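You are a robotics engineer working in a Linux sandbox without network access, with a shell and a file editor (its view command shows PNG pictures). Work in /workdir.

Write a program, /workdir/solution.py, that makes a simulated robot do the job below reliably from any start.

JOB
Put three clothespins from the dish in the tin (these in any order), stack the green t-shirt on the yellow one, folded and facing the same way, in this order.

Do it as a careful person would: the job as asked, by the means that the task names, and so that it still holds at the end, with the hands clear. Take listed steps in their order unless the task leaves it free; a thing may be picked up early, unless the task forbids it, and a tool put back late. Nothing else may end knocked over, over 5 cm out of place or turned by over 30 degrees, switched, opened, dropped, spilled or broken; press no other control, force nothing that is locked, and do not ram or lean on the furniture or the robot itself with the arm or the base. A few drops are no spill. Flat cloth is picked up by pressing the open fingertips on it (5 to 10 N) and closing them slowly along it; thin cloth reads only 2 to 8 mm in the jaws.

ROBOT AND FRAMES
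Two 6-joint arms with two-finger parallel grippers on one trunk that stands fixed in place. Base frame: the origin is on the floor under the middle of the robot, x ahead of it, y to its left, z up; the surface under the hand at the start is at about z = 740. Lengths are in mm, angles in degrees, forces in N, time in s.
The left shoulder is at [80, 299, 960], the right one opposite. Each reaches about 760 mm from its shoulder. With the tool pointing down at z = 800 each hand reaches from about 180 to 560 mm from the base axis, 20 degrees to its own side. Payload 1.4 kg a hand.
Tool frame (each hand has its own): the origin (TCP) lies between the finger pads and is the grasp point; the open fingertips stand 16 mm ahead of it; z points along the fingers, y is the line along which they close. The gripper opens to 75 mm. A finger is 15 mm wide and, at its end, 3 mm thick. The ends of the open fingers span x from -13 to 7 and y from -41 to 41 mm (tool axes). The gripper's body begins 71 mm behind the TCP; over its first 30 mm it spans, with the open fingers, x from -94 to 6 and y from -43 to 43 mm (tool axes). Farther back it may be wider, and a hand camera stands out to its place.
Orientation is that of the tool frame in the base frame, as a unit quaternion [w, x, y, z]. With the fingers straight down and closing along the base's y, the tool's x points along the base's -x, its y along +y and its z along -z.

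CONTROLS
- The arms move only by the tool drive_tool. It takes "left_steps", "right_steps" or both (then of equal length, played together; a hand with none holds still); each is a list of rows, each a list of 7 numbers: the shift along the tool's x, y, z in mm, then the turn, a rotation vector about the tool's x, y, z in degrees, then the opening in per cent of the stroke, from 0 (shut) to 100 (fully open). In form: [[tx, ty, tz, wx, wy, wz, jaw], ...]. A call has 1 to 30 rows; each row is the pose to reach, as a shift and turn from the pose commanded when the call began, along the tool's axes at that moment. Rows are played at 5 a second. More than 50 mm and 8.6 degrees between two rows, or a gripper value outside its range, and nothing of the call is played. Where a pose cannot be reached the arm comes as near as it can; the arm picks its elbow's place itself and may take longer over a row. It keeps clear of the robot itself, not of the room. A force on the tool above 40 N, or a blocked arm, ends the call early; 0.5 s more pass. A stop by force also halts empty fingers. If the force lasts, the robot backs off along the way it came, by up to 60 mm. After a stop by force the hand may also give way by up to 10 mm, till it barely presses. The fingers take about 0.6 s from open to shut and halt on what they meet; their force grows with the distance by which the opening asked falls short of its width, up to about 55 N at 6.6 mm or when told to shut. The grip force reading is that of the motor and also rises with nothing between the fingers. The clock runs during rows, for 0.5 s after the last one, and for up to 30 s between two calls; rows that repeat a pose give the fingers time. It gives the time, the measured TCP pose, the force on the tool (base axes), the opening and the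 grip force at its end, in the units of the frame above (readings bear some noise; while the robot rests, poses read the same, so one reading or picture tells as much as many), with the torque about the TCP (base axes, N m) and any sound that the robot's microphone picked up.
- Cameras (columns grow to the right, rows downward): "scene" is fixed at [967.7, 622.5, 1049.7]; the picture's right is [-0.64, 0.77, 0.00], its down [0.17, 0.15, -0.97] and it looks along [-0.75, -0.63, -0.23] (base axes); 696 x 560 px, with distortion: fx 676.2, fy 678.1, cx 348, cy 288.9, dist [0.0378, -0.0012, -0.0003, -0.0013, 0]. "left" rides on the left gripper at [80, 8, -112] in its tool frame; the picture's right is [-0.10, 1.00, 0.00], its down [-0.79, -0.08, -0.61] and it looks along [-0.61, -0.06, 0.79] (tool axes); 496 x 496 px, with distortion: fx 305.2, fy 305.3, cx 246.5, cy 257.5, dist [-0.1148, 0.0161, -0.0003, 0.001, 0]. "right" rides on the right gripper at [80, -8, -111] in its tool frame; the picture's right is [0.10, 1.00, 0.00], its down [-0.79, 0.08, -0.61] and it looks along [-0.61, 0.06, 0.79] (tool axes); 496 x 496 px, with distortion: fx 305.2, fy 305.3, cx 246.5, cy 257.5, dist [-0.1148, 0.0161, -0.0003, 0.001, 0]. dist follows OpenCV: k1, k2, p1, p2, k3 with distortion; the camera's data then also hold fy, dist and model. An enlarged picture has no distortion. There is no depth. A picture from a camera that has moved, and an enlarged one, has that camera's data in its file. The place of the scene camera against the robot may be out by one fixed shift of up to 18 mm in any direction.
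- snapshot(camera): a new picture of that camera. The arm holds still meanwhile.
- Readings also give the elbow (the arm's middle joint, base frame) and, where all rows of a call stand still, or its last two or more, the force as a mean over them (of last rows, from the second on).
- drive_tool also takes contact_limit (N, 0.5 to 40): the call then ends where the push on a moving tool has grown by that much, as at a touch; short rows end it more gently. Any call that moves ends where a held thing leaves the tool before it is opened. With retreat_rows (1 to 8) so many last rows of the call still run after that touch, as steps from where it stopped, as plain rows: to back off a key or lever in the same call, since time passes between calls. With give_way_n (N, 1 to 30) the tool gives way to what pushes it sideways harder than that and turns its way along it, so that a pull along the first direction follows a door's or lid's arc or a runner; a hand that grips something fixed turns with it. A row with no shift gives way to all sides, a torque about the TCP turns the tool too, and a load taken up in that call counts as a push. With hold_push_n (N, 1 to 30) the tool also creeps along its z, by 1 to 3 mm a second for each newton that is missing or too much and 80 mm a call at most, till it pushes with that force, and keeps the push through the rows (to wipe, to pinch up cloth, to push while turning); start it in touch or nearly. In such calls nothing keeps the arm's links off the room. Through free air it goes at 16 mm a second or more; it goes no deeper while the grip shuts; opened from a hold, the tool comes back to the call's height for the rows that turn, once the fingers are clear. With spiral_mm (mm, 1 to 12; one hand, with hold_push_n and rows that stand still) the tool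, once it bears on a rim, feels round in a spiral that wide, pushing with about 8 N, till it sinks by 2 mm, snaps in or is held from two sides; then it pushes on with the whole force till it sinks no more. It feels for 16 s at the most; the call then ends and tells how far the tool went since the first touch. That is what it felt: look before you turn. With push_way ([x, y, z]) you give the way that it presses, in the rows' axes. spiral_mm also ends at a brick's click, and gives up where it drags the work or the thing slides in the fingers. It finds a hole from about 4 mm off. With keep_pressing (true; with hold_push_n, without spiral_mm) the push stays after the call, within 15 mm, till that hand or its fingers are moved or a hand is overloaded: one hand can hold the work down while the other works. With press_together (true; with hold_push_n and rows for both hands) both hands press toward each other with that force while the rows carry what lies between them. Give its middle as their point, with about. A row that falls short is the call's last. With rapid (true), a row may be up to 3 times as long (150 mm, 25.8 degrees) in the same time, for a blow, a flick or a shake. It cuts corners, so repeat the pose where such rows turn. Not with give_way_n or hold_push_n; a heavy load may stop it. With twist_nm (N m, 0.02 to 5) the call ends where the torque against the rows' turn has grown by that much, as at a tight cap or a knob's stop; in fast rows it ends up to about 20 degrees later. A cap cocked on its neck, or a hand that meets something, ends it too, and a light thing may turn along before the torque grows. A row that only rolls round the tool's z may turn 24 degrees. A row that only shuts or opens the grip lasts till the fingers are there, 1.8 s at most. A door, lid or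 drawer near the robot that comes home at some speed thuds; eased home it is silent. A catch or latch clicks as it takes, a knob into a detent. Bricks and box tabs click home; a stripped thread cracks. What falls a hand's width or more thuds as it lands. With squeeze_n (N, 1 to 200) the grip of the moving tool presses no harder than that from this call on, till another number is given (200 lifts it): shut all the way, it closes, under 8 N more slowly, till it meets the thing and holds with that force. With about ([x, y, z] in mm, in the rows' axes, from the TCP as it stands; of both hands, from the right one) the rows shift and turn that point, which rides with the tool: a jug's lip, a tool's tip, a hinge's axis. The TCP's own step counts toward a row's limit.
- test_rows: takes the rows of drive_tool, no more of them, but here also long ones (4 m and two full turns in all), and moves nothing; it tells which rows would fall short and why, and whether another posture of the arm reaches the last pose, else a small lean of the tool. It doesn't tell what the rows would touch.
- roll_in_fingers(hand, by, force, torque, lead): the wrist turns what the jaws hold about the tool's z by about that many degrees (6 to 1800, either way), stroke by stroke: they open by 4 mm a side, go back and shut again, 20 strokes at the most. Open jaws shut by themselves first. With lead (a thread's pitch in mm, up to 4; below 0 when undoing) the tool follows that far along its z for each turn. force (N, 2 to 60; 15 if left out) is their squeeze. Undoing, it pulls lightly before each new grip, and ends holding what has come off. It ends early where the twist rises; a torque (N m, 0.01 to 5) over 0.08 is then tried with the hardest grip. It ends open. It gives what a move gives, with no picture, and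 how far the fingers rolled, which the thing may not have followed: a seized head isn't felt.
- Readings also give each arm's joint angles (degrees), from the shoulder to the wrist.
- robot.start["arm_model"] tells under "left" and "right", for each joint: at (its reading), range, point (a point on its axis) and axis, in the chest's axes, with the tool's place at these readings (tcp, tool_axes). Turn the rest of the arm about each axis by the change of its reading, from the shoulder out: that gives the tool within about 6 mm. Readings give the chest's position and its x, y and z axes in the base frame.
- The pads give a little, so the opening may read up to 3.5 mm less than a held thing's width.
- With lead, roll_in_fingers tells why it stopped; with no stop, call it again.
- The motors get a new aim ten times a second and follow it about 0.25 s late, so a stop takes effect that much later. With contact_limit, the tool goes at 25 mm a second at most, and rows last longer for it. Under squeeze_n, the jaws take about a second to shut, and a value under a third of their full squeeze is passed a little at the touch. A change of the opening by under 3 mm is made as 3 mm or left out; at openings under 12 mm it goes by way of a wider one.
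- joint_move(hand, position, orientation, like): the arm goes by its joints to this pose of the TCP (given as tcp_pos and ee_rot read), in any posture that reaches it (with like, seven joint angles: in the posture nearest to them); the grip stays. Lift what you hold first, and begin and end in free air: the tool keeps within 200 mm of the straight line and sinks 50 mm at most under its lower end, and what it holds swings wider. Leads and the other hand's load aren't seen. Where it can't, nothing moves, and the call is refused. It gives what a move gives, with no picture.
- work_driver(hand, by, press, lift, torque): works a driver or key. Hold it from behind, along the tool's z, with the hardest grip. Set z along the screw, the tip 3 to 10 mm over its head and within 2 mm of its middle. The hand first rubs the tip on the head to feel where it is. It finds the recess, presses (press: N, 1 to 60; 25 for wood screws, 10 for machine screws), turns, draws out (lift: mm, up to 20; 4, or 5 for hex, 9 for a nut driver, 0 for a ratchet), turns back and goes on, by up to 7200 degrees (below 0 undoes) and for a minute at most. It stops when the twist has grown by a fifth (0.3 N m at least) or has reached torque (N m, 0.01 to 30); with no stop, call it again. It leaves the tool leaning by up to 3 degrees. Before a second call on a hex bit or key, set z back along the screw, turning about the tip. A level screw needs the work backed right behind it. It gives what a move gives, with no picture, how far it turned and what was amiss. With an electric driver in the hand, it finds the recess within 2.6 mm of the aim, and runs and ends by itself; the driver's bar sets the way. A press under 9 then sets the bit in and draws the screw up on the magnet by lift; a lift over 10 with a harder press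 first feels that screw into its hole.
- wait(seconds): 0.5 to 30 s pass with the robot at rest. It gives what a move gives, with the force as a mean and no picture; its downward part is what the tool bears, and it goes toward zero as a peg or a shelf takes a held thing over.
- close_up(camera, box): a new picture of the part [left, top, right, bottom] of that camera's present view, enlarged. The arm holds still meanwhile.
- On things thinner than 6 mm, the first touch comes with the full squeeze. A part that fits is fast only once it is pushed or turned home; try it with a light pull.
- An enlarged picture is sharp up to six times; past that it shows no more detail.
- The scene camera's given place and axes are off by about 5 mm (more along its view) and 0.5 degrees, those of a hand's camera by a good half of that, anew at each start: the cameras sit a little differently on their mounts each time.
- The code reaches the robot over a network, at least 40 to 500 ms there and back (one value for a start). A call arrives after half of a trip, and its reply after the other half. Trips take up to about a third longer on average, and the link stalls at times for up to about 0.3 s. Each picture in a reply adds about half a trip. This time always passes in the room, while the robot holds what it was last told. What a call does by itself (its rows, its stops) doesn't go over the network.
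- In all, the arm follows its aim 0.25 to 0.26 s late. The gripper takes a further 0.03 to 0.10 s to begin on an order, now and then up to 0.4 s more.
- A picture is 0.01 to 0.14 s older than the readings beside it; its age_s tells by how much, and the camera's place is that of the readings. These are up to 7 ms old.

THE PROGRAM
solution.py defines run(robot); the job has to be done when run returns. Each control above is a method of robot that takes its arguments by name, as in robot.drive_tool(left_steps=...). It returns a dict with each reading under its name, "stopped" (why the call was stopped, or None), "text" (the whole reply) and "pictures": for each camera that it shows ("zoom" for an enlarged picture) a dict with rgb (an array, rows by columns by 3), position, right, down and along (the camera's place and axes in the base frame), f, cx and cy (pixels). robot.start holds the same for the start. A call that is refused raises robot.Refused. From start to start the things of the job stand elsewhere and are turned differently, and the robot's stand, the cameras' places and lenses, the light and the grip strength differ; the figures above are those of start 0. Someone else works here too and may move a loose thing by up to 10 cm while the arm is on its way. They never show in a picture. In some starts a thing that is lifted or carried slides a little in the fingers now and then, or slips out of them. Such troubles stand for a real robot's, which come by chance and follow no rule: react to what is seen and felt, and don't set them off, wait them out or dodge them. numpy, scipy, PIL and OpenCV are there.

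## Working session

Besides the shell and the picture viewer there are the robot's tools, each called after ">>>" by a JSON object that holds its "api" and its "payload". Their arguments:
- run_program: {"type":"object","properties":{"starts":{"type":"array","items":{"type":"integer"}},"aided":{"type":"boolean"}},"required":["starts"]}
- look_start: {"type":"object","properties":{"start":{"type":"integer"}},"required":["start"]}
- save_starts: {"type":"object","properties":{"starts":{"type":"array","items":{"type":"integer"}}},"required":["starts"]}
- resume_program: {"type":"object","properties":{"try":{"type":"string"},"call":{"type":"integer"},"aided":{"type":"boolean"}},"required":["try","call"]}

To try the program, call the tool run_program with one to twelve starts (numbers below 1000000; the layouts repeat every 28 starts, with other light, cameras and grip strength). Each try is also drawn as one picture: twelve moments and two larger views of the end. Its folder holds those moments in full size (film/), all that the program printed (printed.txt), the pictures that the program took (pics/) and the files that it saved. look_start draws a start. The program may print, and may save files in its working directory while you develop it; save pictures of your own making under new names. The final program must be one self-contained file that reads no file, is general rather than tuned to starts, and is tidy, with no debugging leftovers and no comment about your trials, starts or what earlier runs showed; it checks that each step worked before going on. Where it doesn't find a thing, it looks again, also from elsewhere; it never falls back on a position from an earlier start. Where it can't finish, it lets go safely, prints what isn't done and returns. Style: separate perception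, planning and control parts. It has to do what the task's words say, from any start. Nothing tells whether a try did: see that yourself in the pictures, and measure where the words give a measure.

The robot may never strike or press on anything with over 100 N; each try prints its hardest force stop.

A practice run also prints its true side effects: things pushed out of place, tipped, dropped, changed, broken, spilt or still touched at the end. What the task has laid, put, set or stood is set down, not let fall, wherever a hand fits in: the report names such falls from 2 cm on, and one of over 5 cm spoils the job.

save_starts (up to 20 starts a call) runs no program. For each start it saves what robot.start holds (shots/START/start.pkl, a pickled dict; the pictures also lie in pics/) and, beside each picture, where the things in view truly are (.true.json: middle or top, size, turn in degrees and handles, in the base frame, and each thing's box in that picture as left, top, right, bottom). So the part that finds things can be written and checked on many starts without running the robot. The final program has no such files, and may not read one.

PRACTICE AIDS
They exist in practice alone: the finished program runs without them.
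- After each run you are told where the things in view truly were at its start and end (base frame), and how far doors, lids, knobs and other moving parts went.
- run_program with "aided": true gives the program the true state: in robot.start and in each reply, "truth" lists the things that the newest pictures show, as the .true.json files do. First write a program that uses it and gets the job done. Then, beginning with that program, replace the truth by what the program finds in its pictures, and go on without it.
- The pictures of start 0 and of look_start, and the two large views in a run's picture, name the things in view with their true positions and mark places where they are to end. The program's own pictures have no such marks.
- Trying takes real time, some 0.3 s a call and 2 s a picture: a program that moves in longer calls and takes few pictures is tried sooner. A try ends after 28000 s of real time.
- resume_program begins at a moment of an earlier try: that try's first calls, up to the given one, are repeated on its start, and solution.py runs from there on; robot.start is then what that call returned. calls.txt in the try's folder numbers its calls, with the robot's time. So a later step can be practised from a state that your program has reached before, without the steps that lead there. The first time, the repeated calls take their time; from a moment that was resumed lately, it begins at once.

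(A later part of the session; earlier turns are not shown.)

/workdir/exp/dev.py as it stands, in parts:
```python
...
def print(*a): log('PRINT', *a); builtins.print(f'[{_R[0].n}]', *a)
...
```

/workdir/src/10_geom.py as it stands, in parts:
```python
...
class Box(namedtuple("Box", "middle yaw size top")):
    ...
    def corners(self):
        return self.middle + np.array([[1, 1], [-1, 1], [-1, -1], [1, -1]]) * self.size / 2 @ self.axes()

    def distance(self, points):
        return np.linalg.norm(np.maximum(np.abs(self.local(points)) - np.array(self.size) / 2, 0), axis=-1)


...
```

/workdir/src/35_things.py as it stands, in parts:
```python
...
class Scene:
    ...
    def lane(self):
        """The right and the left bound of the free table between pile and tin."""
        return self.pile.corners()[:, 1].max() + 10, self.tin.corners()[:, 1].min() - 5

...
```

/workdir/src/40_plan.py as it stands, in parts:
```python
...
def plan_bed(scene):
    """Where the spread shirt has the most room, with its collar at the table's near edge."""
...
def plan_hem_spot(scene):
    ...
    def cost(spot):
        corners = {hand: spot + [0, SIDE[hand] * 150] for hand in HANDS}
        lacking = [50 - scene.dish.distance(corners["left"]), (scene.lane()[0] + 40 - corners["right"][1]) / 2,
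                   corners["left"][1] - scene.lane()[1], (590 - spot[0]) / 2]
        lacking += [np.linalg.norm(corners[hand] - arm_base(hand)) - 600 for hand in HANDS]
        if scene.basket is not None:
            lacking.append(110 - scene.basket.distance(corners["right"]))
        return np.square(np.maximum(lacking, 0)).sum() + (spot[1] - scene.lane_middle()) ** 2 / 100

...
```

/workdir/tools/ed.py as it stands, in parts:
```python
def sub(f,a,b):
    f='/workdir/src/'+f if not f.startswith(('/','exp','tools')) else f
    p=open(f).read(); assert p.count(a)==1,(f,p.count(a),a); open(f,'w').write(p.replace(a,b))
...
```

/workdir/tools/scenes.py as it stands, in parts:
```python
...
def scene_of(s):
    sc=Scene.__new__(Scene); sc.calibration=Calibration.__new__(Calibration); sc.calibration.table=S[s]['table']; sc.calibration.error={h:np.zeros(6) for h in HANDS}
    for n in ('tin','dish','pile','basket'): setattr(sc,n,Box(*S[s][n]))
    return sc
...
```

```bash
cd /workdir && cat src/55_skills.py
```

```text
class Worker:
    """The skills that the job is made of: looking, pinching, carrying and laying cloth."""

    LEAST_CLOTH = 0.8       # the thinnest grip that holds cloth

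    def __init__(self, robot):
        self.arms = Arms(robot)
        self.troubles = (Failure, robot.Refused)
        self.scene = None

    # Looking

    def survey(self):
        """Looks over the table with both hands, from more places if something is not found."""
        views = [self.arms.view(hand) for hand in HANDS]
        for viewpoints in (FIRST_VIEWPOINTS, MORE_VIEWPOINTS):
            for pair in viewpoints:
                self.arms.move({hand: [looking(hand, *pose)] for hand, pose in zip(HANDS, pair)}, rest=1)
                views += [self.arms.view(hand) for hand in HANDS]
            self.scene = Scene(views)
            if not self.scene.missing():
                return
        raise Failure("not found: " + ", ".join(self.scene.missing()))

    def view(self, hand):
        return self.scene.calibration.apply(self.arms.view(hand))

    def view_from(self, hand, point, lean=0.0, yaw=None):
        self.arms.move({hand: [looking(hand, point, lean, yaw)]}, rest=1)
        return self.scene.calibration.refine([self.arms.view(hand)])[0]

    def look_at_shirt(self, z=TABLE_Z + 5):
        """The shirt's silhouette, from over the lane and, where part of it is out of view, from further aside."""
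        views = []
        for apart in (135, 300):
            for x, height, lean in ((290, 1060, 8), (480, 1050, 22)):
                self.arms.move({hand: [looking(hand, (x, self.scene.lane_middle() + SIDE[hand] * apart, height), lean, 0)]
                                for hand in HANDS}, rest=1)
                views += [self.arms.view(hand) for hand in HANDS]
            shirt = find_shirt(self.scene.calibration.refine(views, z), z)
            if shirt is not None and not (grown(shirt.mask, 3) & shirt.unseen).any():
                break
        if shirt is None:
            raise Failure("the green t-shirt is not to be seen")
        return shirt

    # Moving

    def level(self, hand, step):
        """The step to command so that the tool is truly turned as the step says."""
        joints = joint_angles(hand, step.point, step.axes)
        if joints is None:
            return step
        error = step.axes @ turn("z", SIDE[hand] * joints[-1]) @ self.scene.calibration.error[hand][:3]
        return step._replace(axes=twist(error).T @ step.axes)

    def aside(self, hand):
        return looking(hand, (300, SIDE[hand] * max(SIDE[hand] * self.scene.lane_middle() + 400, 385), 1000))

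    def make_room(self, working):
        for hand in HANDS:
            if hand not in working and np.linalg.norm(self.arms.aim[hand].point - self.aside(hand).point) > 5:
                self.arms.move({hand: [self.aside(hand)]})

    def holders(self):
        return [hand for hand in HANDS if self.arms.aim[hand].opening == 0 and self.arms.opening(hand) > self.LEAST_CLOTH]

    def carry(self, routes, **options):
        """Moves, and makes sure that nothing has slipped out of a hand."""
        before = self.holders()
        self.arms.move(routes, **options)
        if set(before) - set(self.holders()):
            raise Failure("the t-shirt slipped out of a hand")

    def carry_both(self, pairs, **options):
        self.carry({hand: [pair[hand] for pair in pairs] for hand in HANDS}, **options)

    def shut(self, routes):
        """Plays closing rows; cloth that gives way in the jaws may stop them, and then they are finished."""
        try:
            self.arms.move(routes)
        except Failure:
            self.arms.move({hand: [self.arms.step(hand, UP * dz, 0.0) for dz in (-3, 0, -3, 0)] for hand in routes})

    # Cloth on the table

    def pinch(self, wishes, shirt, thickness=4.0):
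        """Pinches up the cloth with each hand, aimed by a look from close above, and gives the places.

        A hand that catches no cloth tries once more, further in.
        """
        pinches = {hand: plan_pinch(hand, wish, self.scene) for hand, wish in wishes.items()}
        if None in pinches.values():
            raise Failure("a hand does not reach its place on the t-shirt")
        self.make_room(wishes)
        for further, heights in ((0, (115, 45)), (12, (45,))):
            empty = [hand for hand in wishes if hand not in self.holders()]
            goals = {hand: self.level(hand, pinches[hand].step) for hand in empty}
            self.arms.move({hand: [shifted(goal, UP * height - goal.axes[:, 2] * 35) for height in heights] for hand, goal in goals.items()}, rest=1)
            for hand in empty:
                wish = wishes[hand]
                shift = shirt.shift_in(self.view(hand), pinches[hand].spot, wish.z + thickness) + wish.inward * further
                pinches[hand] = plan_pinch(hand, wish._replace(start=wish.start + shift), self.scene) or pinches[hand]
            self.press_and_close({hand: self.level(hand, pinches[hand].step) for hand in empty}, further / 4)
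            if set(wishes) <= set(self.holders()):
                return {hand: pinch.spot for hand, pinch in pinches.items()}
        raise Failure("a pinch caught no cloth")

    def press_and_close(self, goals, harder):
        """Presses the open fingertips on the cloth and closes them along it; a stretched arm is softer and is aimed deeper."""
        arms, routes = self.arms, {}
        depth = {hand: np.interp(np.linalg.norm(goal.point[:2] - arm_base(hand)), (230, 480), (0.5, 5.5)) + harder
                 for hand, goal in goals.items()}
        try:
            arms.move({hand: [shifted(goal, UP * height) for height in (42, 24, 8, -depth[hand])] for hand, goal in goals.items()})
        except Failure:
            if any(arms.point(hand)[2] > goal.point[2] + 20 for hand, goal in goals.items()):
                raise
        for hand, goal in goals.items():
            ease = UP * np.clip(arms.point(hand)[2] - arms.aim[hand].point[2] - max(depth[hand], 3), -4, 20)
            rub = goal.axes[:, 0] * [1.3, 1.3, 0]
            routes[hand] = [arms.step(hand, ease + rub * (-1) ** k, goal.opening * max(1 - k / 3, 0)) for k in range(1, 6)]
            routes[hand].append(arms.step(hand, ease + UP * 12, 0.0))
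        self.shut(routes)

    def let_go(self, sweeps, opening=30.0):
        """Opens each hand a little, sweeps it off the cloth and draws it up and back."""
        arms, routes = self.arms, {}
        for hand, sweep in sweeps.items():
            sweep, back = at_height(sweep, 0), arms.aim[hand].axes[:, 2] * [-1, -1, 0]
            sweep[0] = max(sweep[0], min(TRUNK_FRONT + 35 - arms.aim[hand].point[0], -5))
            routes[hand] = [arms.step(hand, shift, opening) for shift in (
                unit(sweep) * 3, unit(sweep) * 6, sweep * 0.6 + UP, sweep + UP * 2,
                sweep * 1.1 + UP * 32, sweep / 2 + UP * 170 + back * 90)]
        arms.move(routes)

    def fold_over(self, shifts, rise, end, sweep, opening, last_axes=None):
        """Carries the pinched cloth over in an arc and lets go."""
        routes = {}
        for hand, shift in shifts.items():
            start = self.arms.aim[hand]
            tips = start.point + TIP_AHEAD * start.axes[:, 2]
            turning = np.zeros(3) if last_axes is None else twist_between(start.axes, last_axes[hand])
            routes[hand] = []
            for phase in np.linspace(0, np.pi, 8)[1:]:
                share = (1 - np.cos(phase)) / 4 + phase / np.pi / 2
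                height = rise * np.linalg.norm(shift) / 2 * np.sin(phase) + end * share
                routes[hand].append(tips_at(tips[:2] + shift * share, tips[2] + height, start.axes @ twist(turning * share)))
        self.carry(routes, speed=170)
        self.let_go({hand: unit(shift) * sweep for hand, shift in shifts.items()}, opening)

    def push_pile(self, shift):
        """Slides the pile sideways with the open fingers of the right hand."""
        hand, box = "right", self.scene.pile
        way = box.axes()[1] * np.sign(shift @ box.axes()[1])
        start = box.middle - way * (box.size[1] / 2 + 7)
        stops = (start - way * 35, start + shift)
        poses = (tool_axes(angle_of(-way), lean) for lean in range(-8, 40, 2))
        axes = next((axes for axes in poses if all(is_free(hand, tips_at(stop, TABLE_Z + 8, axes), []) for stop in stops)), None)
        if axes is None:
            raise Failure("the pile is out of reach")

        def at(spot, height):
            return self.level(hand, tips_at(spot, TABLE_Z + height, axes, STROKE))

        self.make_room([hand])
        self.arms.move({hand: [at(stops[0], 190), at(stops[0], 60)]})
        self.arms.move({hand: [at(stops[0], 8), at(start - way * 5, 8), at(stops[1], 8)]}, speed=70, rest=1)
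        self.arms.move({hand: [at(stops[1] - way * 25, 10), at(stops[1] - way * 30, 190)]})
        self.scene.pile = box._replace(middle=box.middle + shift)

    # Cloth in the air

    def abreast(self, middle, z, gap, lean, roll=0.0, yaw=0.0):
        """Steps for both shut hands, side by side; roll turns them toward each other."""
        return {hand: holding(hand, at_height(middle + heading(yaw + 90) * SIDE[hand] * gap / 2, z), lean, SIDE[hand] * roll)
                for hand in HANDS}

    def carry_abreast(self, stations, **options):
        self.carry_both([self.abreast(*station) for station in stations], **options)

    def lift(self, middle, gap):
        """Raises both pinches clear of the table and brings the hands abreast."""
        goals = self.abreast(middle, 1000, gap, 30)
        ways = {hand: at_height(goals[hand].point - self.arms.aim[hand].point, 0) for hand in HANDS}
        self.carry({hand: [self.arms.step(hand, way * 0.03 + UP * 45), self.arms.step(hand, way * 0.3 + UP * 110), goals[hand]]
                    for hand, way in ways.items()})

    def stretch(self, middle, z, gap, lean, roll=0.0):
        """Draws the hands apart till the cloth holds them back; gives the gap at which it is just taut."""
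        while gap < 560:
            self.carry_abreast([(middle, z, gap, lean, roll)])
            reached = self.arms.point("left")[1] - self.arms.point("right")[1]
            if gap - reached > 7:
                return reached - (gap - reached) / 4
            gap += 24
        raise Failure("the t-shirt does not come taut")

    def hanging_spot(self, hand):
        return np.array([450.0, np.clip(self.scene.lane_middle(), -50, 50) + 70 * SIDE[hand]])

    def hang_up(self, hand, wish, shirt):
        """Lifts the shirt by one pinch, with the hand rolled so that the cloth hangs free of it."""
        inward = at_height(shirt.middle - self.pinch({hand: wish}, shirt)[hand], 0)
        roll = np.clip(-angle_of(inward @ self.arms.aim[hand].axes), -108, 108)
        spot, length = self.hanging_spot(hand), 300 if shirt.area < 60000 else 440
        self.carry({hand: [self.arms.step(hand, inward * 0.4 + UP * 150),
                           holding(hand, at_height((shirt.middle + spot) / 2, 850 + length * 0.7), 45, roll / 2),
                           holding(hand, at_height(spot, 980 + length), 80, roll)]})

    def find_lowest(self, holder):
        """Brings the hanging shirt's end before the free hand's camera; gives its height."""
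        hand, spot = OTHER[holder], self.hanging_spot(holder)
        self.carry({hand: [facing(hand, spot, 1000, 330, 65)]}, rest=2)
        for _ in range(3):
            low = lowest_height(self.view(hand), self.arms.point(holder))
            if low is not None and low < 1090:
                height = np.clip(low, 915, 1030)
                if height != low:
                    self.carry({holder: [self.arms.step(holder, UP * (height - low))]}, speed=160, rest=2)
                return height
            self.carry({holder: [self.arms.step(holder, -UP * 100)]}, speed=160, rest=3)
        raise Failure("no t-shirt is seen to hang from the hand")

    def take_lowest(self, holder):
        """Takes the hanging shirt's lowest corner with the free hand; gives the distance between the hands."""
        hand, spot, height = OTHER[holder], self.hanging_spot(holder), self.find_lowest(holder)
        for _ in range(3):
            views = []
            for swing in (-35, 28, 0):
                self.carry({hand: [facing(hand, spot, height, 280, 75, swing)]}, rest=1)
                views.append(self.view(hand))
            corner = lowest_corner(views, self.arms.point(holder), height)
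            if corner is None:
                continue
            grip = self.level(hand, Step(corner, tool_axes(bearing(hand, corner), 98), STROKE))
            ahead = grip.axes[:, 2]
            self.carry({hand: [shifted(grip, ahead * -90), shifted(grip, ahead * 4)]}, speed=130, rest=1)
            self.shut({hand: [shifted(grip, ahead * (6, 4)[k % 2], opening) for k, opening in enumerate((50, 25, 0, 0, 0))]})
            if hand in self.holders():
                return np.linalg.norm(self.arms.point(holder) - corner)
            self.carry({hand: [shifted(grip, ahead * distance) for distance in (-4, -10, -100)]})
        raise Failure("the t-shirt's lowest corner was not caught")

    def lay_toward(self, gap, depth, near, far=None, roll=0.0):
        """Sets the hanging shirt's end down at a far spot of the lane and draws the hands toward the robot."""
        right, left = np.add(self.scene.lane(), (40, -55))
        narrow = min(gap, left - right)
        y = np.clip(0 if far is None else far[1], right + narrow / 2, left - narrow / 2)
        far_x, far_y = (near + depth + 50, y) if far is None else far
        stations = [(far_x, depth + 70, 80, 0), (far_x, depth - 15, 75, 0), (far_x - 70, depth - 48, 65, 0)]
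        for ahead, least, lean, done in ((110, 145, 30, 0.35), (30, 80, 10, 0.9)):
            stations.append((near + ahead, max(depth + 18 - 0.95 * (far_x - near - ahead), least), lean, done))
        self.carry_abreast([(np.array([x, far_y + (y - far_y) * done]), TABLE_Z + height, gap + (narrow - gap) * done, lean, roll * (1 - done / 2))
                            for x, height, lean, done in stations + [(near, 32, 0, 1)]], speed=200)
        self.let_go({hand: (-10, 0) for hand in HANDS}, 36.0)

    def lay_away(self, gap, bed):
        """Sets the collar of a shirt that hangs by its hem on its bed and draws the hands away from the robot."""
        low = 32 if self.scene.dish.distance(bed.place(400, gap / 2)) < 28 else 20
        cramped = self.scene.basket is not None and self.scene.basket.distance(bed.place(330, -gap / 2)) < 100
        self.carry_abreast([(bed.place(along, 0), TABLE_Z + height, gap, lean, -40 * cramped * (along > 100), bed.yaw) for along, height, lean in (
            (20, 440, 45), (30, 380, 40), (210, 200, 35), (345, 60, 35), (400, low, 35))], speed=200)
        self.let_go({hand: heading(bed.yaw) * 12 for hand in HANDS})

    def recover(self):
        """Frees the hands after a trouble; where setting down fails too, each hand opens and rises by itself."""
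        for _ in range(2):
            try:
                return self.put_down()
            except self.troubles as trouble:
                print(f"Could not set down: {trouble}.")
        for hand in HANDS:
            try:
                self.arms.move({hand: [self.arms.step(hand, UP * 3, 50), self.aside(hand)]}, speed=120)
            except self.troubles as trouble:
                print(f"The {hand} hand is not clear: {trouble}.")

    def put_down(self):
        """Sets down whatever the hands hold, in the lane, and lifts them."""
        arms, holders = self.arms, self.holders()
        for hand in set(HANDS) - set(holders):
            arms.move({hand: [arms.step(hand, UP * 3, 40), arms.step(hand, UP * max(960 - arms.aim[hand].point[2], 6), 40)]})
        if not holders:
            return
        self.make_room(holders)
        if any(arms.aim[hand].point[2] > TABLE_Z + 50 for hand in holders):
            middle = np.array([470.0, self.scene.lane_middle()])
            high = max(1000.0, *(arms.aim[hand].point[2] for hand in holders))
            stations = [self.abreast(middle, z, 200 * (len(holders) - 1), lean) for z, lean in ((high, 50), (TABLE_Z + 80, 10))]
            arms.move({hand: [station[hand] for station in stations] for hand in holders}, speed=180)
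        self.let_go({hand: (-10, 0) for hand in holders}, 50.0)
```

```bash
cd /workdir && cat src/60_job.py; cat exp/dev.py; cat /tmp/p9.py; cat tools/mk.sh
```

```text
# ----------------------------------------------------------------------------
# The job's steps
# ----------------------------------------------------------------------------

class PinJob:
    """Moves three pins into the tin."""

    COUNT = 3

    def __init__(self, worker):
        self.worker, self.arms, self.scene = worker, worker.arms, worker.scene

    def do(self):
        placed = 0
        for _ in range(4 * self.COUNT):
            if placed >= self.COUNT and self.count() >= self.COUNT:
                return self.find_dish()
            pin = self.find_loose_pin()
            if pin is None:
                break
            try:
                self.move(pin, placed)
                placed += 1
            except self.worker.troubles as trouble:
                print(f"Trying again: {trouble}.")
                self.back_off()
        if self.count() < self.COUNT - (placed >= self.COUNT):
            raise Failure("not all three clothespins are seen in the tin")

    def view_over(self, spot):
        self.worker.make_room(["left"])
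        return self.worker.view_from("left", at_height(spot - [42, 0], 965), 0, 0)

    def count(self):
        """How many pins are seen in the tin."""
        view = self.view_over(self.scene.tin.middle)
        self.find_tin([view])
        return round(pins_inside(view, self.scene.tin))

    def find_loose_pin(self):
        """The nearest pin outside of the tin; looks at the dish first, and then all round it."""
        tin, dish = self.scene.tin.middle, self.scene.dish.middle
        for spot in (dish, tin, (tin + dish) / 2 - [0, 170], (tin + dish) / 2 + [0, 150]):
            loose = [pin for pin in find_pins(self.view_over(spot)) if self.scene.tin.distance(pin.middle) > 0]
            if loose:
                return min(loose, key=lambda pin: pin.middle[0])
        return None

    def find_dish(self):
        """Brings the dish's place up to date; gripping pins may have dragged it."""
        known = self.scene.dish
        self.scene.dish = find_slab([self.view_over(known.middle)], "blue", DISH, around(known.middle, 140), 0.2) or known

    def find_tin(self, views):
        """Brings the tin's place up to date, with more views if it does not seem to be where it was."""
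        known, hand = self.scene.tin, views[0].hand
        tin = find_container(views, TIN, around(known.middle, 130), 0.3)
        if tin is None or np.linalg.norm(tin.middle - known.middle) > 12:
            for across, yaw in ((70, -30), (-70, 30)):
                pose = looking(hand, at_height(known.middle + [10, across], 950), 0, yaw)
                self.arms.move({hand: [pose._replace(opening=self.arms.aim[hand].opening)]}, rest=1)
                views = views + [self.worker.view(hand)]
            tin = find_container(views, TIN, around(known.middle, 160), 0.55)
        if tin is None:
            raise Failure("the tin is not to be seen")
        self.scene.tin = tin._replace(yaw=known.yaw + wrap(tin.yaw - known.yaw, 180))

    def move(self, pin, number):
        hand, grip = self.aim_at(pin)
        arms = self.arms
        arms.move({hand: [shifted(grip, UP * 30)]})
        arms.move({hand: [shifted(grip, UP * -3)]}, speed=70, rest=1)
        rise = arms.point(hand)[2] - grip.point[2]
        if rise > 13:
            raise Failure("a finger came down on a clothespin")
        grip = shifted(grip, UP * max(rise - 0.5, -2), 0.0)
        arms.move({hand: [shifted(grip, grip.axes[:, 0] * (k % 2) * 1.5) for k in range(1, 9)]}, squeeze_n=30)
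        over = shifted(self.worker.level(hand, plan_pin_place(hand, self.scene.tin, number)), UP * 58)
        lifted = shifted(grip, UP * (36 if self.scene.tin.distance(pin.middle) > 70 else 60))
        arms.move({hand: [lifted, lifted._replace(axes=over.axes)]}, speed=150)
        self.check_grip(hand)
        arms.move({hand: [over._replace(point=at_height(lifted.point, over.point[2])), over]}, speed=180, rest=1)
        self.find_tin([self.worker.view(hand)])
        place = self.worker.level(hand, plan_pin_place(hand, self.scene.tin, number))
        arms.move({hand: [shifted(place, UP * 58), shifted(place, UP * 20)]}, speed=110, rest=1)
        self.check_grip(hand)
        if arms.point(hand)[2] > place.point[2] + 26:
            raise Failure("the clothespin did not go into the tin")
        arms.move({hand: [place]}, speed=50, rest=1)
        opening = arms.opening(hand) + 11
        arms.move({hand: [shifted(place, UP * dz, opening) for dz in (1.5, 0, 1.5, 25, 100)]}, squeeze_n=200)

    def aim_at(self, pin):
        """Hovers over a pin till a look from there finds it under the fingers."""
        for _ in range(4):
            hand, grip = plan_pin_grip(pin, [self.scene.tin])
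            self.worker.make_room([hand])
            self.arms.move({hand: [shifted(self.worker.level(hand, grip), UP * 95, STROKE)]}, rest=1)
            seen = [other for other in find_pins(self.worker.view(hand)) if self.scene.tin.distance(other.middle) > 0]
            if not seen:
                break
            expected, pin = pin, min(seen, key=lambda other: np.linalg.norm(other.middle - pin.middle))
            hand_now, grip = plan_pin_grip(pin, [self.scene.tin])
            if hand_now == hand and np.linalg.norm(pin.middle - expected.middle) < 25:
                return hand, self.worker.level(hand, grip)
        raise Failure("a clothespin is not where it was")

    def check_grip(self, hand):
        if not 6 < self.arms.opening(hand) < 27:
            raise Failure("the hand holds no clothespin")

    def back_off(self):
        """Sets down a pin that is still held, on the free table, and lifts the hands."""
        arms = self.arms
        for hand in self.worker.holders():
            spot = np.array([self.scene.tin.middle[0] + 60, self.scene.lane()[1] - 60])
            down = self.worker.level(hand, tips_at(spot, TABLE_Z + 4, tool_axes(bearing(hand, spot))))
            arms.move({hand: [arms.step(hand, UP * 70), shifted(down, UP * 90), down]}, speed=100)
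        arms.move({hand: [arms.step(hand, UP * dz, max(arms.opening(hand), 30)) for dz in (2, 0, max(900 - arms.aim[hand].point[2], 2))]
                   for hand in HANDS}, squeeze_n=200)


class ShirtJob:
    """Spreads the green shirt face down, folds it and lays it on the pile."""

    SIDE_FOLD, HEM_FOLD = 90.0, 66.0    # half widths at the chest and at the hem
    HEM_SHORT = 88.0                    # the strip's length less the way of the hands that fold it
    MOST_STEPS, MOST_FOLDS = 40, 4

    def __init__(self, worker):
        self.worker, self.arms, self.scene = worker, worker.arms, worker.scene
        self.bed, self.hem_spot, self.home = plan_bed(self.scene), plan_hem_spot(self.scene), None
        self.holds, self.pick_ups, self.folds = [], 0, 0

    def do(self):
        for _ in range(self.MOST_STEPS):
            try:
                self.return_pile()
                shirt = self.worker.look_at_shirt()
                flat = self.ready_to_fold(shirt)
                if flat is None:
                    self.spread(shirt)
                    continue
                self.holds, self.folds = [], self.folds + 1
                self.fold_sides(shirt, flat)
                self.fold_hem(flat.yaw)
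                fault = self.stack(flat.yaw)
                if fault is None or self.folds >= self.MOST_FOLDS:
                    break
                print(f"Folding again: {fault}.")
            except self.worker.troubles as trouble:
                print(f"Trying again: {trouble}.")
                self.worker.recover()
        else:
            fault = "the green t-shirt is not folded and stacked"
        self.return_pile()
        if fault is not None:
            raise Failure(fault)

    # Spreading

    def ready_to_fold(self, shirt):
        """The shirt's place if it lies flat and face down on its bed, else None."""
        flat, misfit = fit_flat(shirt, 0, (self.bed.yaw,))
        body_misfit = fit_flat(shirt, 270, (flat.yaw,))[1]
        patience = 1 + 0.15 * max(self.holds.count("hem") - 1, 0)
        on_bed = abs(flat.yaw - self.bed.yaw) < 12 and np.linalg.norm(flat.collar - self.bed.collar) < 50
        if on_bed and misfit < 10 * patience and body_misfit < 7 * patience and shirt.print_area() < 500:
            return flat
        return None

    def spread(self, shirt):
        """Lifts the shirt by the best hold that it offers and lays it out; starts afresh where that leads nowhere."""
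        worker, bed = self.worker, self.bed
        name, wishes = plan_hold(shirt, self.scene, self.holds[-1] if self.holds else None) or (None, None)
        if name is None or len(self.holds) >= 10 or self.holds[-3:] == [name] * 3:
            name, wishes = None, plan_pick_up(shirt, self.scene, self.pick_ups % 3)
            self.holds, self.pick_ups = [], self.pick_ups + 1
        self.holds.append(name)
        middle = np.array([470.0, np.clip(self.scene.lane_middle(), -70, 70)])
        if len(wishes) == 1:
            (holder, wish), = wishes.items()
            worker.hang_up(holder, wish, shirt)
            length = worker.take_lowest(holder)
            gap = np.clip(0.75 * length, 200, 330)
            worker.carry_abreast([(middle, 1270, gap, 80, 80)])
            worker.lay_toward(worker.stretch(middle, 1270, max(gap, length - 20), 80, 80), 310, 320, roll=80)
        elif name == "hem":
            worker.pinch(wishes, shirt)
            worker.lift(bed.place(260, 0), 220)
            worker.carry_abreast([(bed.place(110, 0), 1190, 220, 45)])
            worker.lay_away(worker.stretch(bed.place(110, 0), 1190, 235, 45), bed)
        else:
            worker.pinch(wishes, shirt)
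            worker.lift(middle, 260)
            worker.carry_abreast([(middle, 1250, 280, 75)])
            gap = worker.stretch(middle, 1250, 300, 75)
            worker.lay_toward(gap, *((370, 305, self.hem_spot) if name == "sleeves" else (310, 320)))

    # Folding

    def fold_sides(self, shirt, flat):
        """Folds in the corners of the hem, and then the sleeves, which those folds have moved."""
        along = flat.axes()[0]
        hem = shirt.edge(flat.place(340, 0), along)
        for hand in HANDS:
            self.fold_in(hand, shirt, flat, hem - along * 22, self.HEM_FOLD, opening=28.0, inset=6, rise=0.9, sweep=22)
        shirt = self.worker.look_at_shirt()
        for hand in HANDS:
            self.fold_in(hand, shirt, flat, hem - along * 305, self.SIDE_FOLD, opening=36.0, inset=12, rise=0.65, sweep=45)

    def fold_in(self, hand, shirt, flat, middle, half_width, opening, inset, rise, sweep):
        """Folds the edge that lies abreast of a place on the shirt's middle line in, along a line at half_width."""
        outward = flat.axes()[1] * SIDE[hand]
        wish = Wish(shirt.edge(middle, outward) - outward * inset, -outward, 60, opening, flat.yaw, 25)
        travel = 2 * ((self.worker.pinch({hand: wish}, shirt)[hand] - middle) @ outward - half_width) - 16
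        self.worker.fold_over({hand: -outward * max(travel, 30)}, rise, 6, sweep, opening * 2 / 3)

    def fold_hem(self, yaw):
        """Folds the strip's hem up to its shoulders."""
        worker, along, across = self.worker, heading(yaw), heading(yaw + 90)
        strip = worker.look_at_shirt(TABLE_Z + 10)
        box = strip.box(yaw)
        if not 150 < box.size[1] < 220:
            raise Failure("the t-shirt's sides are not folded in")
        outward = {hand: unit(along + across * SIDE[hand]) for hand in HANDS}
        spots = worker.pinch({hand: Wish(strip.tip(way) - way * 18, -way, 48, 46.0, yaw - SIDE[hand] * 55, 10, (45, 48, 51))
                              for hand, way in outward.items()}, strip, 10)
        deeper = {hand: max(box.size[0] / 2 - 20 - box.local(spot)[0], 0) for hand, spot in spots.items()}
        worker.fold_over({hand: -along * (box.size[0] - self.HEM_SHORT - 2 * min(deeper[hand], 20)) for hand in HANDS}, 0.65, 14, 45, 24.0,
                         {hand: tool_axes(yaw - SIDE[hand] * 80, 42) for hand in HANDS})

    # Stacking

    def stack(self, yaw):
        """Lays the packet on the pile; tells what is not neat about it there, or gives None."""
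        packet = self.worker.look_at_shirt(TABLE_Z + 15)
        middle, gap = self.find_fold(packet, yaw)
        if self.fetch_pile(gap):
            packet = self.worker.look_at_shirt(TABLE_Z + 15)
            middle, gap = self.find_fold(packet, yaw)
        self.turn_onto_pile(packet, middle, yaw, gap)
        return self.check_stack()

    def find_fold(self, packet, yaw):
        """The middle between the two places at which to take the packet's fold, and their distance."""
        along, across = heading(yaw), heading(yaw + 90)
        below = packet.edge(packet.middle, along) - along * 25
        left, right = (packet.edge(below, across * side) for side in (1, -1))
        width = np.linalg.norm(left - right)
        if not 135 < width < 220:
            raise Failure("the t-shirt is not folded square")
        return (left + right) / 2 + along * 13, max(width - 38, 118)

    def fetch_pile(self, gap):
        """Finds the pile and slides it within reach; tells whether it had to be slid."""
        for pushes in range(4):
            self.find_pile()
            shift = plan_pile_shift(self.scene.pile, gap - 10)
            if not shift.any():
                return pushes > 0
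            self.worker.push_pile(shift + unit(shift) * 10)
        raise Failure("the pile does not come within reach")

    def return_pile(self):
        if self.home is not None and np.linalg.norm(self.home - self.scene.pile.middle) > 25:
            way_home = self.home - self.scene.pile.middle
            self.worker.push_pile(way_home + unit(way_home) * 4)

    def views_of_pile(self):
        self.worker.make_room(["right"])
        pile = self.scene.pile
        return [self.worker.view_from("right", at_height(pile.place(along, across), 1010), 0, pile.yaw + yaw)
                for along, across, yaw in ((-10, 0, 0), (50, 50, -20), (50, -50, 20))]

    def find_pile(self):
        pile = find_slab(self.views_of_pile(), "yellow", PILE, around(self.scene.pile.middle, 200), 0.3)
        if pile is None:
            raise Failure("the yellow t-shirt is not to be seen")
        self.scene.pile = pile
        if self.home is None:
            self.home = pile.middle

    def turn_onto_pile(self, packet, middle, yaw, gap):
        """Lifts the packet by the corners of its fold, and lays it on the pile with its front up."""
        worker, pile = self.worker, self.scene.pile
        outward = {hand: heading(yaw + 90 * SIDE[hand]) for hand in HANDS}
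        spots = worker.pinch({hand: Wish(middle + way * gap / 2, -way, 16, 50.0, angle_of(-way), 0, FOLD_LEANS)
                              for hand, way in outward.items()}, packet, 15)
        middle, gap = (spots["left"] + spots["right"]) / 2, np.linalg.norm(spots["left"] - spots["right"])
        worker.carry_both([hold_fold(middle - heading(yaw) * back, TABLE_Z + height, yaw, gap)
                           for back, height in ((35, 90), (100, 190), (135, 255), (115, 305))], speed=150)
        worker.carry_both(plan_lay_on_pile(pile, gap), speed=120)
        worker.let_go({hand: -heading(pile.yaw) * 22 for hand in HANDS}, 30.0)

    def check_stack(self):
        pile = self.scene.pile
        shirt = find_shirt(self.views_of_pile(), pile.top + 12)
        if shirt is None:
            return "the green t-shirt is not on the pile"
        box = shirt.box(pile.yaw)
        print("stack", pile.local(box.middle), box.size, round(shirt.area / np.prod(box.size), 2), pile.local(GRID[shirt.emblem].mean(0)))
        return None


def run(robot):
    worker = Worker(robot)
    try:
        worker.survey()
    except worker.troubles as trouble:
        print(f"Nothing is done: {trouble}.")
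        return
    for job in (PinJob, ShirtJob):
        try:
            job(worker).do()
        except worker.troubles as trouble:
            print(f"Not done: {trouble}.")
            worker.recover()
    try:
        worker.make_room([])
    except worker.troubles as trouble:
        print(f"The hands are not clear: {trouble}.")


# ---- development harness ----
import pickle, time, builtins, traceback, sys
np.set_printoptions(precision=1, suppress=True, linewidth=200)
CAP = [640]
_LOG = open('log.txt', 'w'); _R = [None]; _N = [0]
def log(*a): builtins.print(*a, file=_LOG, flush=True)
def print(*a): log('PRINT', *a); builtins.print(f'[{_R[0].n}]', *a)
def who(k=2): return sys._getframe(k).f_code.co_name
def tr():
    t = _R[0].truth.get('green t-shirt')
    return t and {k: t.get(k) for k in ('own_corners', 'neck', 'lies_open', 'top_z')}
class Recorder:
    def __init__(s, robot):
        s.robot, s.start, s.Refused, s.calls, s.last = robot, robot.start, robot.Refused, [], robot.start
        s.truth = {t['name']: t for t in robot.start.get('truth', [])}; s.t0 = time.time(); s.n = 0
        pickle.dump({k: v for k, v in robot.start.items() if k != 'pictures'}, open('start.pkl', 'wb'))
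    def __getattr__(s, name):
        def call(**kw):
            if s.last['time_s'] - s.start['time_s'] > CAP[0]: raise RuntimeError('time cap')
            try: rep = getattr(s.robot, name)(**kw)
            except s.Refused as e: log('REFUSED', name, e); raise
            s.n += 1
            for t in rep.get('truth', []): s.truth[t['name']] = t
            if 'left_tcp_pos' in rep:
                s.last = rep; st = [f.name for f in traceback.extract_stack() if f.name not in ('move', '_play', 'call', 'carry', 'carry_abreast', 'carry_both', 'wrapped')][-2:]
                log(f"#{s.n} t={rep['time_s']} real={time.time()-s.t0:.0f} {'/'.join(st)} r{max([len(v) for k, v in kw.items() if k.endswith('_steps')] + [0])}",
                    *[f"{h[0].upper()} {np.array(rep[h+'_tcp_pos']).round()} w{rep[h+'_grip_width']} F{np.linalg.norm(rep[h+'_wrist_force']):.0f}" for h in HANDS if h + '_steps' in kw], rep['stopped'] or '')
            s.calls.append((name, kw, {k: v for k, v in rep.items() if k != 'pictures'},
                            {c: {k: v for k, v in p.items() if k != 'rgb'} for c, p in rep.get('pictures', {}).items()}))
            return rep
        return call
    def dump(s): pickle.dump(s.calls, open('log.pkl', 'wb'))
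def ortho(views, z=745):
    acc, wt = 0, 0
    for v in views:
        L = from_above(v, np.dstack([cv2.distanceTransform(v.clear.astype(np.uint8), cv2.DIST_L2, 3).clip(0, 25) / 25, v.rgb]), z)
        w = L[..., 0] * np.exp(-np.linalg.norm(GRID - v.position[:2], axis=-1) / 25.)
        acc = acc + L[..., 1:] * w[..., None]; wt = wt + w
    return np.ascontiguousarray((acc / np.maximum(wt, 1e-30)[..., None])[..., ::-1].astype(np.uint8))
def after(owner, name, hook):
    old = owner[name] if isinstance(owner, dict) else getattr(owner, name)
    def wrapped(*a, **k):
        r = old(*a, **k)
        try: hook(r, *a, **k)
        except Exception: log('hook', name, traceback.format_exc()[-400:])
        return r
    owner.__setitem__(name, wrapped) if isinstance(owner, dict) else setattr(owner, name, wrapped)
_TOP = {}
def _save_top(): cv2.imwrite(_TOP['file'], _TOP['im'][::-1, ::-1][60:380, _TOP['c'] - 160:_TOP['c'] + 160])
def _mark(p, c=(0, 255, 255)):
    if _TOP: cv2.drawMarker(_TOP['im'], tuple(int(x) for x in grid_cells(np.array(p)[:2])), c, cv2.MARKER_CROSS, 8, 1); _save_top()
def _on_shirt(sil, views, z):
    if sil is None: return log('LOOK none')
    tag = [f.name for f in traceback.extract_stack() if f.name not in ('wrapped', 'look_at_shirt', '_on_shirt')][-1]
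    _N[0] += 1; im = ortho(views, z); t = tr()
    cv2.polylines(im, [grid_cells(sil.outline).astype(np.int32)], True, (255, 255, 255), 1)
    if t and t['own_corners']:
        for p, c in zip(t['own_corners'] + [t['neck']], [(255, 0, 0), (255, 200, 0), (0, 0, 255), (255, 0, 255), (0, 0, 0)]):
            cv2.circle(im, tuple(int(c) for c in grid_cells(np.array(p[:2]))), 3, c, 1)
    _TOP.update(im=im, file=f'top{_N[0]:02d}_{tag}.jpg', c=int(np.clip(660 - grid_cells(sil.middle)[0], 160, 500))); _save_top()
    pickle.dump(dict(mask=np.packbits(sil.mask), emblem=np.packbits(sil.emblem), unseen=np.packbits(sil.unseen), truth=t, n=_R[0].n), open(f'top{_N[0]:02d}_{tag}.pkl', 'wb'))
    log('LOOK', _N[0], tag, 'call', _R[0].n, 'area', round(sil.area), 'middle', sil.middle, 'emblem', sil.emblem.sum() * 4, t)
def _on_flat(r, shirt, start=0, yaws=()):
    log('FLAT', start, len(yaws), r[0].collar, round(r[0].yaw), round(r[1], 1))
def _on_corner(p, views, holder, height):
    ims = []; log('CORNER', p, 'holder', holder, tr())
    for v in views:
        im = np.ascontiguousarray(v.rgb[..., ::-1]); m = shirt_masks(v)[0]; im[m & ~shrunk(m, 1)] = 255
        if p is not None: cv2.circle(im, tuple(int(c) for c in v.pixels(p)), 6, (0, 0, 255), 2)
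        ims.append(cv2.resize(im[::-1, ::-1], (330, 330), interpolation=cv2.INTER_AREA))
    _N[0] += 1; cv2.imwrite(f'air{_N[0]:02d}.jpg', np.hstack(ims))
_SCENE = []
def peek(tag, p, half=170, cam='scene'):
    r = _R[0]
    if cam == 'scene':
        if not _SCENE: _SCENE.append(r.snapshot(camera='scene')['pictures']['scene'])
        c = _SCENE[0]
    else: c = r.snapshot(camera=cam)['pictures'][cam]
    l = (np.array(p, float) - c['position']) @ np.column_stack([c['right'], c['down'], c['along']]); H, W = c['rgb'].shape[:2]
    q = l[:2] / l[2]; q = q * (1 + c['dist'][0] * q @ q)
    u, v = q * c['f'] + [c['cx'], c['cy']]; rad = min(half / l[2] * c['f'], W / 2 - 2)
    u, v = np.clip(u, rad, W - rad), np.clip(v, rad * .75, H - rad * .75)
    im = r.close_up(camera=cam, box=[int(u - rad), int(v - .75 * rad), int(u + rad), int(v + .75 * rad)])['pictures']['zoom']['rgb']
    _N[0] += 1; cv2.imwrite(f'z{_N[0]:02d}_{tag}.jpg', im[..., ::-1] if cam == 'scene' else im[::-1, ::-1, ::-1])
def final_views(job):
    a = job.arms; pile = job.scene.pile
    for k, (dx, dy, z, lean, yaw) in enumerate([(-20, 0, 1010, 0, 0), (0, 170, 900, 30, -90)]):
        a.move({'right': [Step(at_height(pile.place(dx, dy), z), tool_axes(pile.yaw + yaw, lean), STROKE)]}, rest=1)
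        peek(f'pile{k}', at_height(pile.middle, 795), 175, 'right')
    log('FINAL', _R[0].truth.get('green t-shirt'), _R[0].truth.get('folded yellow t-shirt'))
def variant(k):
    ShirtJob.SIDE_FOLD = (90, 85)[k % 2]; ShirtJob.HEM_SHORT = (88, 100)[k // 2 % 2]
    log('VARIANT', ShirtJob.SIDE_FOLD, ShirtJob.HEM_SHORT, __import__('os').getcwd())
def instrument():
    G = globals()
    after(G, 'find_shirt', _on_shirt); after(G, 'fit_flat', _on_flat); after(G, 'lowest_corner', _on_corner)
    after(G, 'lowest_height', lambda r, v, h: log('LOW', r, h))
    after(G, 'plan_bed', lambda r, s: log('BED', r))
    after(G, 'find_pins', lambda r, v: log('PINS', [(p.middle, round(p.yaw)) for p in r], [(t['centre'], t['yaw']) for t in _R[0].calls[-1][2].get('truth', []) if t['name'] == 'clothespin']))
    after(G, 'pins_inside', lambda r, v, t: log('INSIDE', round(r, 2)))
    after(G, 'fit_outline', lambda r, *a: log('FIT', r[0].size, r[0].middle, r[0].yaw, round(r[1], 2)))
    after(Worker, 'survey', lambda r, w: (log('CAL', w.scene.calibration.error, w.scene.calibration.table, 'lane', w.scene.lane(), _R[0].truth), pickle.dump(
        dict({n: getattr(w.scene, n) and tuple(getattr(w.scene, n)) for n in ('tin', 'dish', 'pile', 'basket')}, table=w.scene.calibration.table, error=w.scene.calibration.error, colour=w.scene.calibration.table_colour), open('scene.pkl', 'wb'))))
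    after(Worker, 'stretch', lambda r, *a: log('TAUT', round(r), tr()))
    after(Worker, 'take_lowest', lambda r, *a: log('LENGTH', round(r)))
    def on_shift(r, sil, v, spot, z):
        im = np.ascontiguousarray(v.rgb[..., ::-1]); near = sil.outline[np.linalg.norm(sil.outline - spot, axis=1) < 90][::3]
        for d, c in ((0, (255, 0, 0)), (r, (255, 255, 255))):
            for p in v.pixels(np.column_stack([near + d, np.full(len(near), z)])): cv2.circle(im, tuple(int(x) for x in p), 1, c, -1)
        cv2.drawMarker(im, tuple(int(x) for x in v.pixels(at_height(spot + r, z))), (0, 255, 255), cv2.MARKER_CROSS, 10, 1)
        cv2.imwrite(f'hov{_R[0].n:03d}.jpg', im[::-1, ::-1][130:, 60:-60]); log('HOVER', v.hand, spot, r)
    after(Silhouette, 'shift_in', on_shift)
    old = Worker.press_and_close
    def wrapped(self, goals, harder):
        for h, g in goals.items(): p = (g.point + 16 * g.axes[:, 2])[:2]; _mark(p); log('PINCH', h, p, round(np.degrees(np.arccos(-g.axes[2, 2]))), harder)
        return old(self, goals, harder)
    Worker.press_and_close = wrapped
    after(G, 'plan_hold', lambda r, *a: log('HOLD', r and r[0]))
    after(G, 'plan_pile_shift', lambda r, p, g: log('SHIFT', r, p.middle, p.yaw, g, _R[0].truth.get('folded yellow t-shirt')))
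    def on_carry(r, w, routes, **k):
        if 'turn_onto_pile' in [f.name for f in traceback.extract_stack()] and w.arms.point('left')[2] > 950:
            peek('hang', (w.arms.point('left') + w.arms.point('right')) / 2 - [0, 0, 110], 200)
    after(Worker, 'carry', on_carry)
    variant(int(__import__('os').getcwd().split('start')[-1].split('_')[0]))
    after(ShirtJob, 'check_stack', lambda r, j, *a: final_views(j))
_run = run
def run(robot):
    rec = _R[0] = Recorder(robot); instrument()
    try: globals().get('go', _run)(rec)
    except Exception: log(traceback.format_exc()); builtins.print(traceback.format_exc()[-300:])
    finally: rec.dump()
__name__='x'; exec(open('/workdir/tools/scenes.py').read())
for s in sorted(S):
    sc=scene_of(s); hs=plan_hem_spot(sc); out=[]
    for hand in HANDS:
        row=[]
        for d in ((0,0),(30,0),(-30,0),(0,30),(0,-30),(30,-30)):
            tip=hs+d+[0,SIDE[hand]*150]; inw=unit([-1,-SIDE[hand]]); p=plan_pinch(hand,Wish(tip+inw*16,inw,20,40.,bearing(hand,tip),45),sc); row.append(p and p.cost)
        out.append(row)
    print(s,hs,out,'dish',sc.dish.distance(hs+[0,150]).round(),'basket',sc.basket.distance(hs-[0,150]).round(),flush=True)
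#!/bin/bash
cd /workdir; cat src/[0-9]*.py "$@" > solution.py; python3 -c "import ast;ast.parse(open('solution.py').read())"
```

```bash
cd /workdir && cat tools/ed.py && python3 - <<'E'
exec(open('tools/ed.py').read())
sub('src/40_plan.py', "lacking = [50 - scene.dish.distance(corners[\"left\"]),", "lacking = [1.5 * (55 - scene.dish.distance(corners[\"left\"])),")
sub('src/40_plan.py', "lacking.append(110 - scene.basket.distance(corners[\"right\"]))", "lacking.append(75 - scene.basket.distance(corners[\"right\"]))")
E
tools/mk.sh exp/dev.py; timeout 500 python3 /tmp/p9.py
```

```text
def sub(f,a,b):
    f='/workdir/src/'+f if not f.startswith(('/','exp','tools')) else f
    p=open(f).read(); assert p.count(a)==1,(f,p.count(a),a); open(f,'w').write(p.replace(a,b))
def between(f,a,b,new):
    f='/workdir/src/'+f if not f.startswith(('/','exp','tools')) else f
    p=open(f).read(); i=p.index(a); j=p.index(b,i+1) if b else len(p); open(f,'w').write(p[:i]+new+p[j:])
0 [570.   11.4] [[12, 18, 6, 9, 12, 18], [12, 18, 6, 15, 12, 18]] dish 70.0 basket 101.0
1 [570.   -6.5] [[12, 18, 6, 79, 15, 21], [12, 18, 6, 15, 9, 15]] dish 42.0 basket 99.0
2 [590.  57.] [[None, None, None, None, 129, None], [21, 27, 15, 24, 18, 24]] dish 0.0 basket 109.0
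4 [570.   -3.4] [[12, 18, 6, 75, 15, 21], [12, 18, 6, 15, 9, 15]] dish 40.0 basket 102.0
6 [570.  118.2] [[96, 109, 17, None, 6, 15], [21, 27, 18, 27, 18, 24]] dish 17.0 basket 86.0
9 [530. 101.] [[12, 103, 0, 151, 0, 6], [12, 18, 6, 15, 9, 15]] dish 21.0 basket 92.0
12 [520. 149.] [[0, 3, 25, None, 0, 3], [18, 21, 12, 21, 12, 26]] dish 34.0 basket 76.0
15 [ 520.  -101.7] [[12, 18, 6, 89, 15, 21], [0, 3, 0, 0, 5, 13]] dish 37.0 basket 93.0
19 [560.   17.9] [[9, 15, 3, 6, 12, 18], [12, 18, 6, 15, 9, 15]] dish 72.0 basket 97.0
20 [590.  -28.9] [[18, 24, 12, 15, 21, 27], [15, 21, 9, 15, 12, 18]] dish 66.0 basket 112.0
23 [580. 153.] [[9, 15, 3, None, 9, 15], [27, 33, 24, 33, 24, 35]] dish 28.0 basket 88.0
25 [560.  11.] [[9, 15, 3, 112, 12, 18], [12, 18, 3, 12, 9, 15]] dish 35.0 basket 97.0
26 [580.  -94.1] [[21, 27, 15, 38, 24, 30], [9, 15, 3, 12, 9, 15]] dish 53.0 basket 102.0
27 [540.    2.2] [[6, 12, 0, 93, 9, 15], [6, 12, 0, 9, 3, 9]] dish 39.0 basket 96.0Traceback (most recent call last):
  File "<stdin>", line 2, in <module>
  File "<string>", line 3, in sub
FileNotFoundError: [Errno 2] No such file or directory: '/workdir/src/src/40_plan.py'
```

```bash
cd /workdir && python3 - <<'E'
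exec(open('tools/ed.py').read())
sub('40_plan.py', "lacking = [50 - scene.dish.distance(corners[\"left\"]),", "lacking = [1.5 * (60 - scene.dish.distance(corners[\"left\"])),")
sub('40_plan.py', "lacking.append(110 - scene.basket.distance(corners[\"right\"]))", "lacking.append(75 - scene.basket.distance(corners[\"right\"]))")
E
tools/mk.sh exp/dev.py; timeout 500 python3 /tmp/p9.py; cat tools/scenes.py; python3 - <<'E'
__name__='x'; exec(open('/workdir/tools/scenes.py').read())
for s in sorted(S):
    sc=scene_of(s); print(s,'tin',sc.tin.middle.round(),round(sc.tin.yaw),'dish',sc.dish.middle.round(),round(sc.dish.yaw),'pile',sc.pile.middle.round(),round(sc.pile.yaw),'basket',sc.basket.middle.round(),round(sc.basket.yaw),np.round(sc.lane()), plan_bed(sc))
E
```

```text
0 [590.   -8.6] [[18, 24, 9, 15, 18, 24], [15, 21, 9, 18, 15, 24]] dish 90.0 basket 73.0
1 [580.  -26.5] [[15, 21, 9, 15, 18, 24], [12, 18, 6, 15, 12, 18]] dish 57.0 basket 77.0
2 [560.  -3.] [[9, 15, 3, 87, 12, 18], [9, 15, 3, 12, 139, 125]] dish 43.0 basket 46.0
4 [580.  -33.4] [[15, 24, 9, 15, 18, 24], [12, 18, 6, 15, 12, 18]] dish 61.0 basket 71.0
6 [570.   88.2] [[6, 15, 0, 96, 9, 15], [18, 24, 12, 21, 53, 86]] dish 47.0 basket 56.0
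9 [540.  61.] [[3, 9, 0, 0, 3, 9], [12, 18, 6, 15, 88, 104]] dish 51.0 basket 51.0
12 [590. 149.] [[12, 18, 3, 22, 12, 18], [30, 46, 24, 33, 103, 139]] dish 56.0 basket 48.0
15 [ 540.  -121.7] [[18, 24, 12, 15, 21, 27], [0, 6, 0, 0, 15, 24]] dish 55.0 basket 65.0
19 [590.    7.9] [[15, 21, 9, 15, 18, 24], [18, 24, 9, 18, 15, 30]] dish 82.0 basket 71.0
20 [590.  -68.9] [[21, 27, 15, 18, 24, 30], [12, 18, 6, 15, 12, 18]] dish 105.0 basket 73.0
23 [590. 123.] [[12, 18, 3, 12, 12, 18], [27, 41, 21, 30, 83, 90]] dish 58.0 basket 58.0
25 [570. -19.] [[12, 21, 6, 12, 15, 21], [12, 18, 3, 12, 14, 33]] dish 64.0 basket 67.0
26 [ 590.  -124.1] [[27, 33, 21, 24, 30, 36], [12, 18, 3, 12, 12, 18]] dish 84.0 basket 86.0
27 [560.  -17.8] [[12, 18, 6, 9, 15, 21], [9, 15, 3, 12, 15, 24]] dish 58.0 basket 68.0
exec(open('tools/load.py').read())
S=pickle.load(open('v/scenes.pkl','rb'))
def scene_of(s):
    sc=Scene.__new__(Scene); sc.calibration=Calibration.__new__(Calibration); sc.calibration.table=S[s]['table']; sc.calibration.error={h:np.zeros(6) for h in HANDS}
    for n in ('tin','dish','pile','basket'): setattr(sc,n,Box(*S[s][n]))
    return sc
if __name__=='__main__':
  ims=[]
  for s in sorted(S):
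    sc=scene_of(s); t=time.time(); bed=plan_bed(sc); print(s,np.array(sc.lane()),bed,time.time()-t)
    im=np.full((410,660,3),255,np.uint8)
    for b in sc.obstacles(): cv2.polylines(im,[grid_cells(b.corners()).astype(np.int32)],True,(0,0,0))
    cv2.polylines(im,[grid_cells(bed.outline()).astype(np.int32)],True,(0,160,0)); ims.append(np.ascontiguousarray(im[::-1,::-1][60:380,90:600]))
  mont(ims,'v/a.jpg',4,.65,sorted(S))
  for f in sorted(glob.glob('runs/00[6-9]*/top*.pkl')+glob.glob('runs/010*/top*.pkl')):
    d=pickle.load(open(f,'rb')); U=lambda k:np.unpackbits(d[k])[:410*660].reshape(410,660)>0
    sil=Silhouette(U('mask'),U('emblem'),U('unseen'))
    if sil.area>80000:
        fl,m=fit_flat(sil,272); print(f,sil.area,fl,m,d['truth'].get('lies_open'),sil.emblem.sum()*4,(grown(sil.mask,3)&sil.unseen).sum())
0 tin [378. 232.] -84 dish [548. 286.] -1 pile [ 442. -392.] 9 basket [ 744. -384.] 79 [-279.  158.] Flat(collar=array([234.8, -68.6]), yaw=8)
1 tin [372. 232.] -77 dish [570. 246.] -21 pile [ 426. -356.] 6 basket [ 754. -394.] -83 [-246.  153.] Flat(collar=array([242.6, -76.5]), yaw=8)
2 tin [372. 274.] -86 dish [558. 252.] -21 pile [ 430. -362.] 0 basket [ 676. -342.] -7 [-263.  202.] Flat(collar=array([233., -25.]), yaw=8)
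4 tin [382. 256.] 84 dish [564. 258.] -30 pile [ 428. -448.] 3 basket [ 712. -422.] 86 [-343.  182.] Flat(collar=array([237.4, -37.4]), yaw=2)
6 tin [386. 350.] 89 dish [570. 340.] -6 pile [ 426. -296.] 3 basket [ 704. -272.] -86 [-192.  280.] Flat(collar=array([236.2,  54.2]), yaw=6)
9 tin [374. 384.] -89 dish [552. 324.] -28 pile [ 420. -298.] 0 basket [ 668. -252.] 7 [-199.  314.] Flat(collar=array([232.4,  87. ]), yaw=0)
12 tin [322. 380.] -69 dish [510. 388.] 18 pile [ 368. -270.] 0 basket [ 672. -232.] 78 [-171.  296.] Flat(collar=array([195.,  71.]), yaw=8)
15 tin [392. 158.] 84 dish [570. 134.] -7 pile [ 436. -500.] 6 basket [ 730. -464.] -86 [-392.   84.] Flat(collar=array([ 240. , -137.7]), yaw=8)
19 tin [374. 236.] 86 dish [560. 294.] -1 pile [ 438. -358.] -4 basket [ 752. -366.] -90 [-252.  164.] Flat(collar=array([234.4, -58.1]), yaw=8)
20 tin [362. 200.] -71 dish [562. 238.] 11 pile [ 424. -446.] 5 basket [ 676. -412.] 5 [-339.  118.] Flat(collar=array([ 233.8, -112.9]), yaw=8)
23 tin [314. 452.] 86 dish [506. 386.] -1 pile [ 392. -286.] 0 basket [ 686. -252.] 87 [-187.  380.] Flat(collar=array([215., 159.]), yaw=-4)
25 tin [382. 298.] 89 dish [546. 252.] -6 pile [ 424. -358.] 0 basket [ 724. -394.] 86 [-259.  228.] Flat(collar=array([239.5,  -5. ]), yaw=2)
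26 tin [364. 174.] 89 dish [566. 162.] 6 pile [ 438. -474.] 6 basket [ 770. -438.] 77 [-364.  104.] Flat(collar=array([ 242.6, -126.1]), yaw=8)
27 tin [374. 236.] -78 dish [560. 244.] -2 pile [ 444. -356.] -12 basket [ 744. -368.] -90 [-238.  158.] Flat(collar=array([238.8, -67.8]), yaw=8)
```

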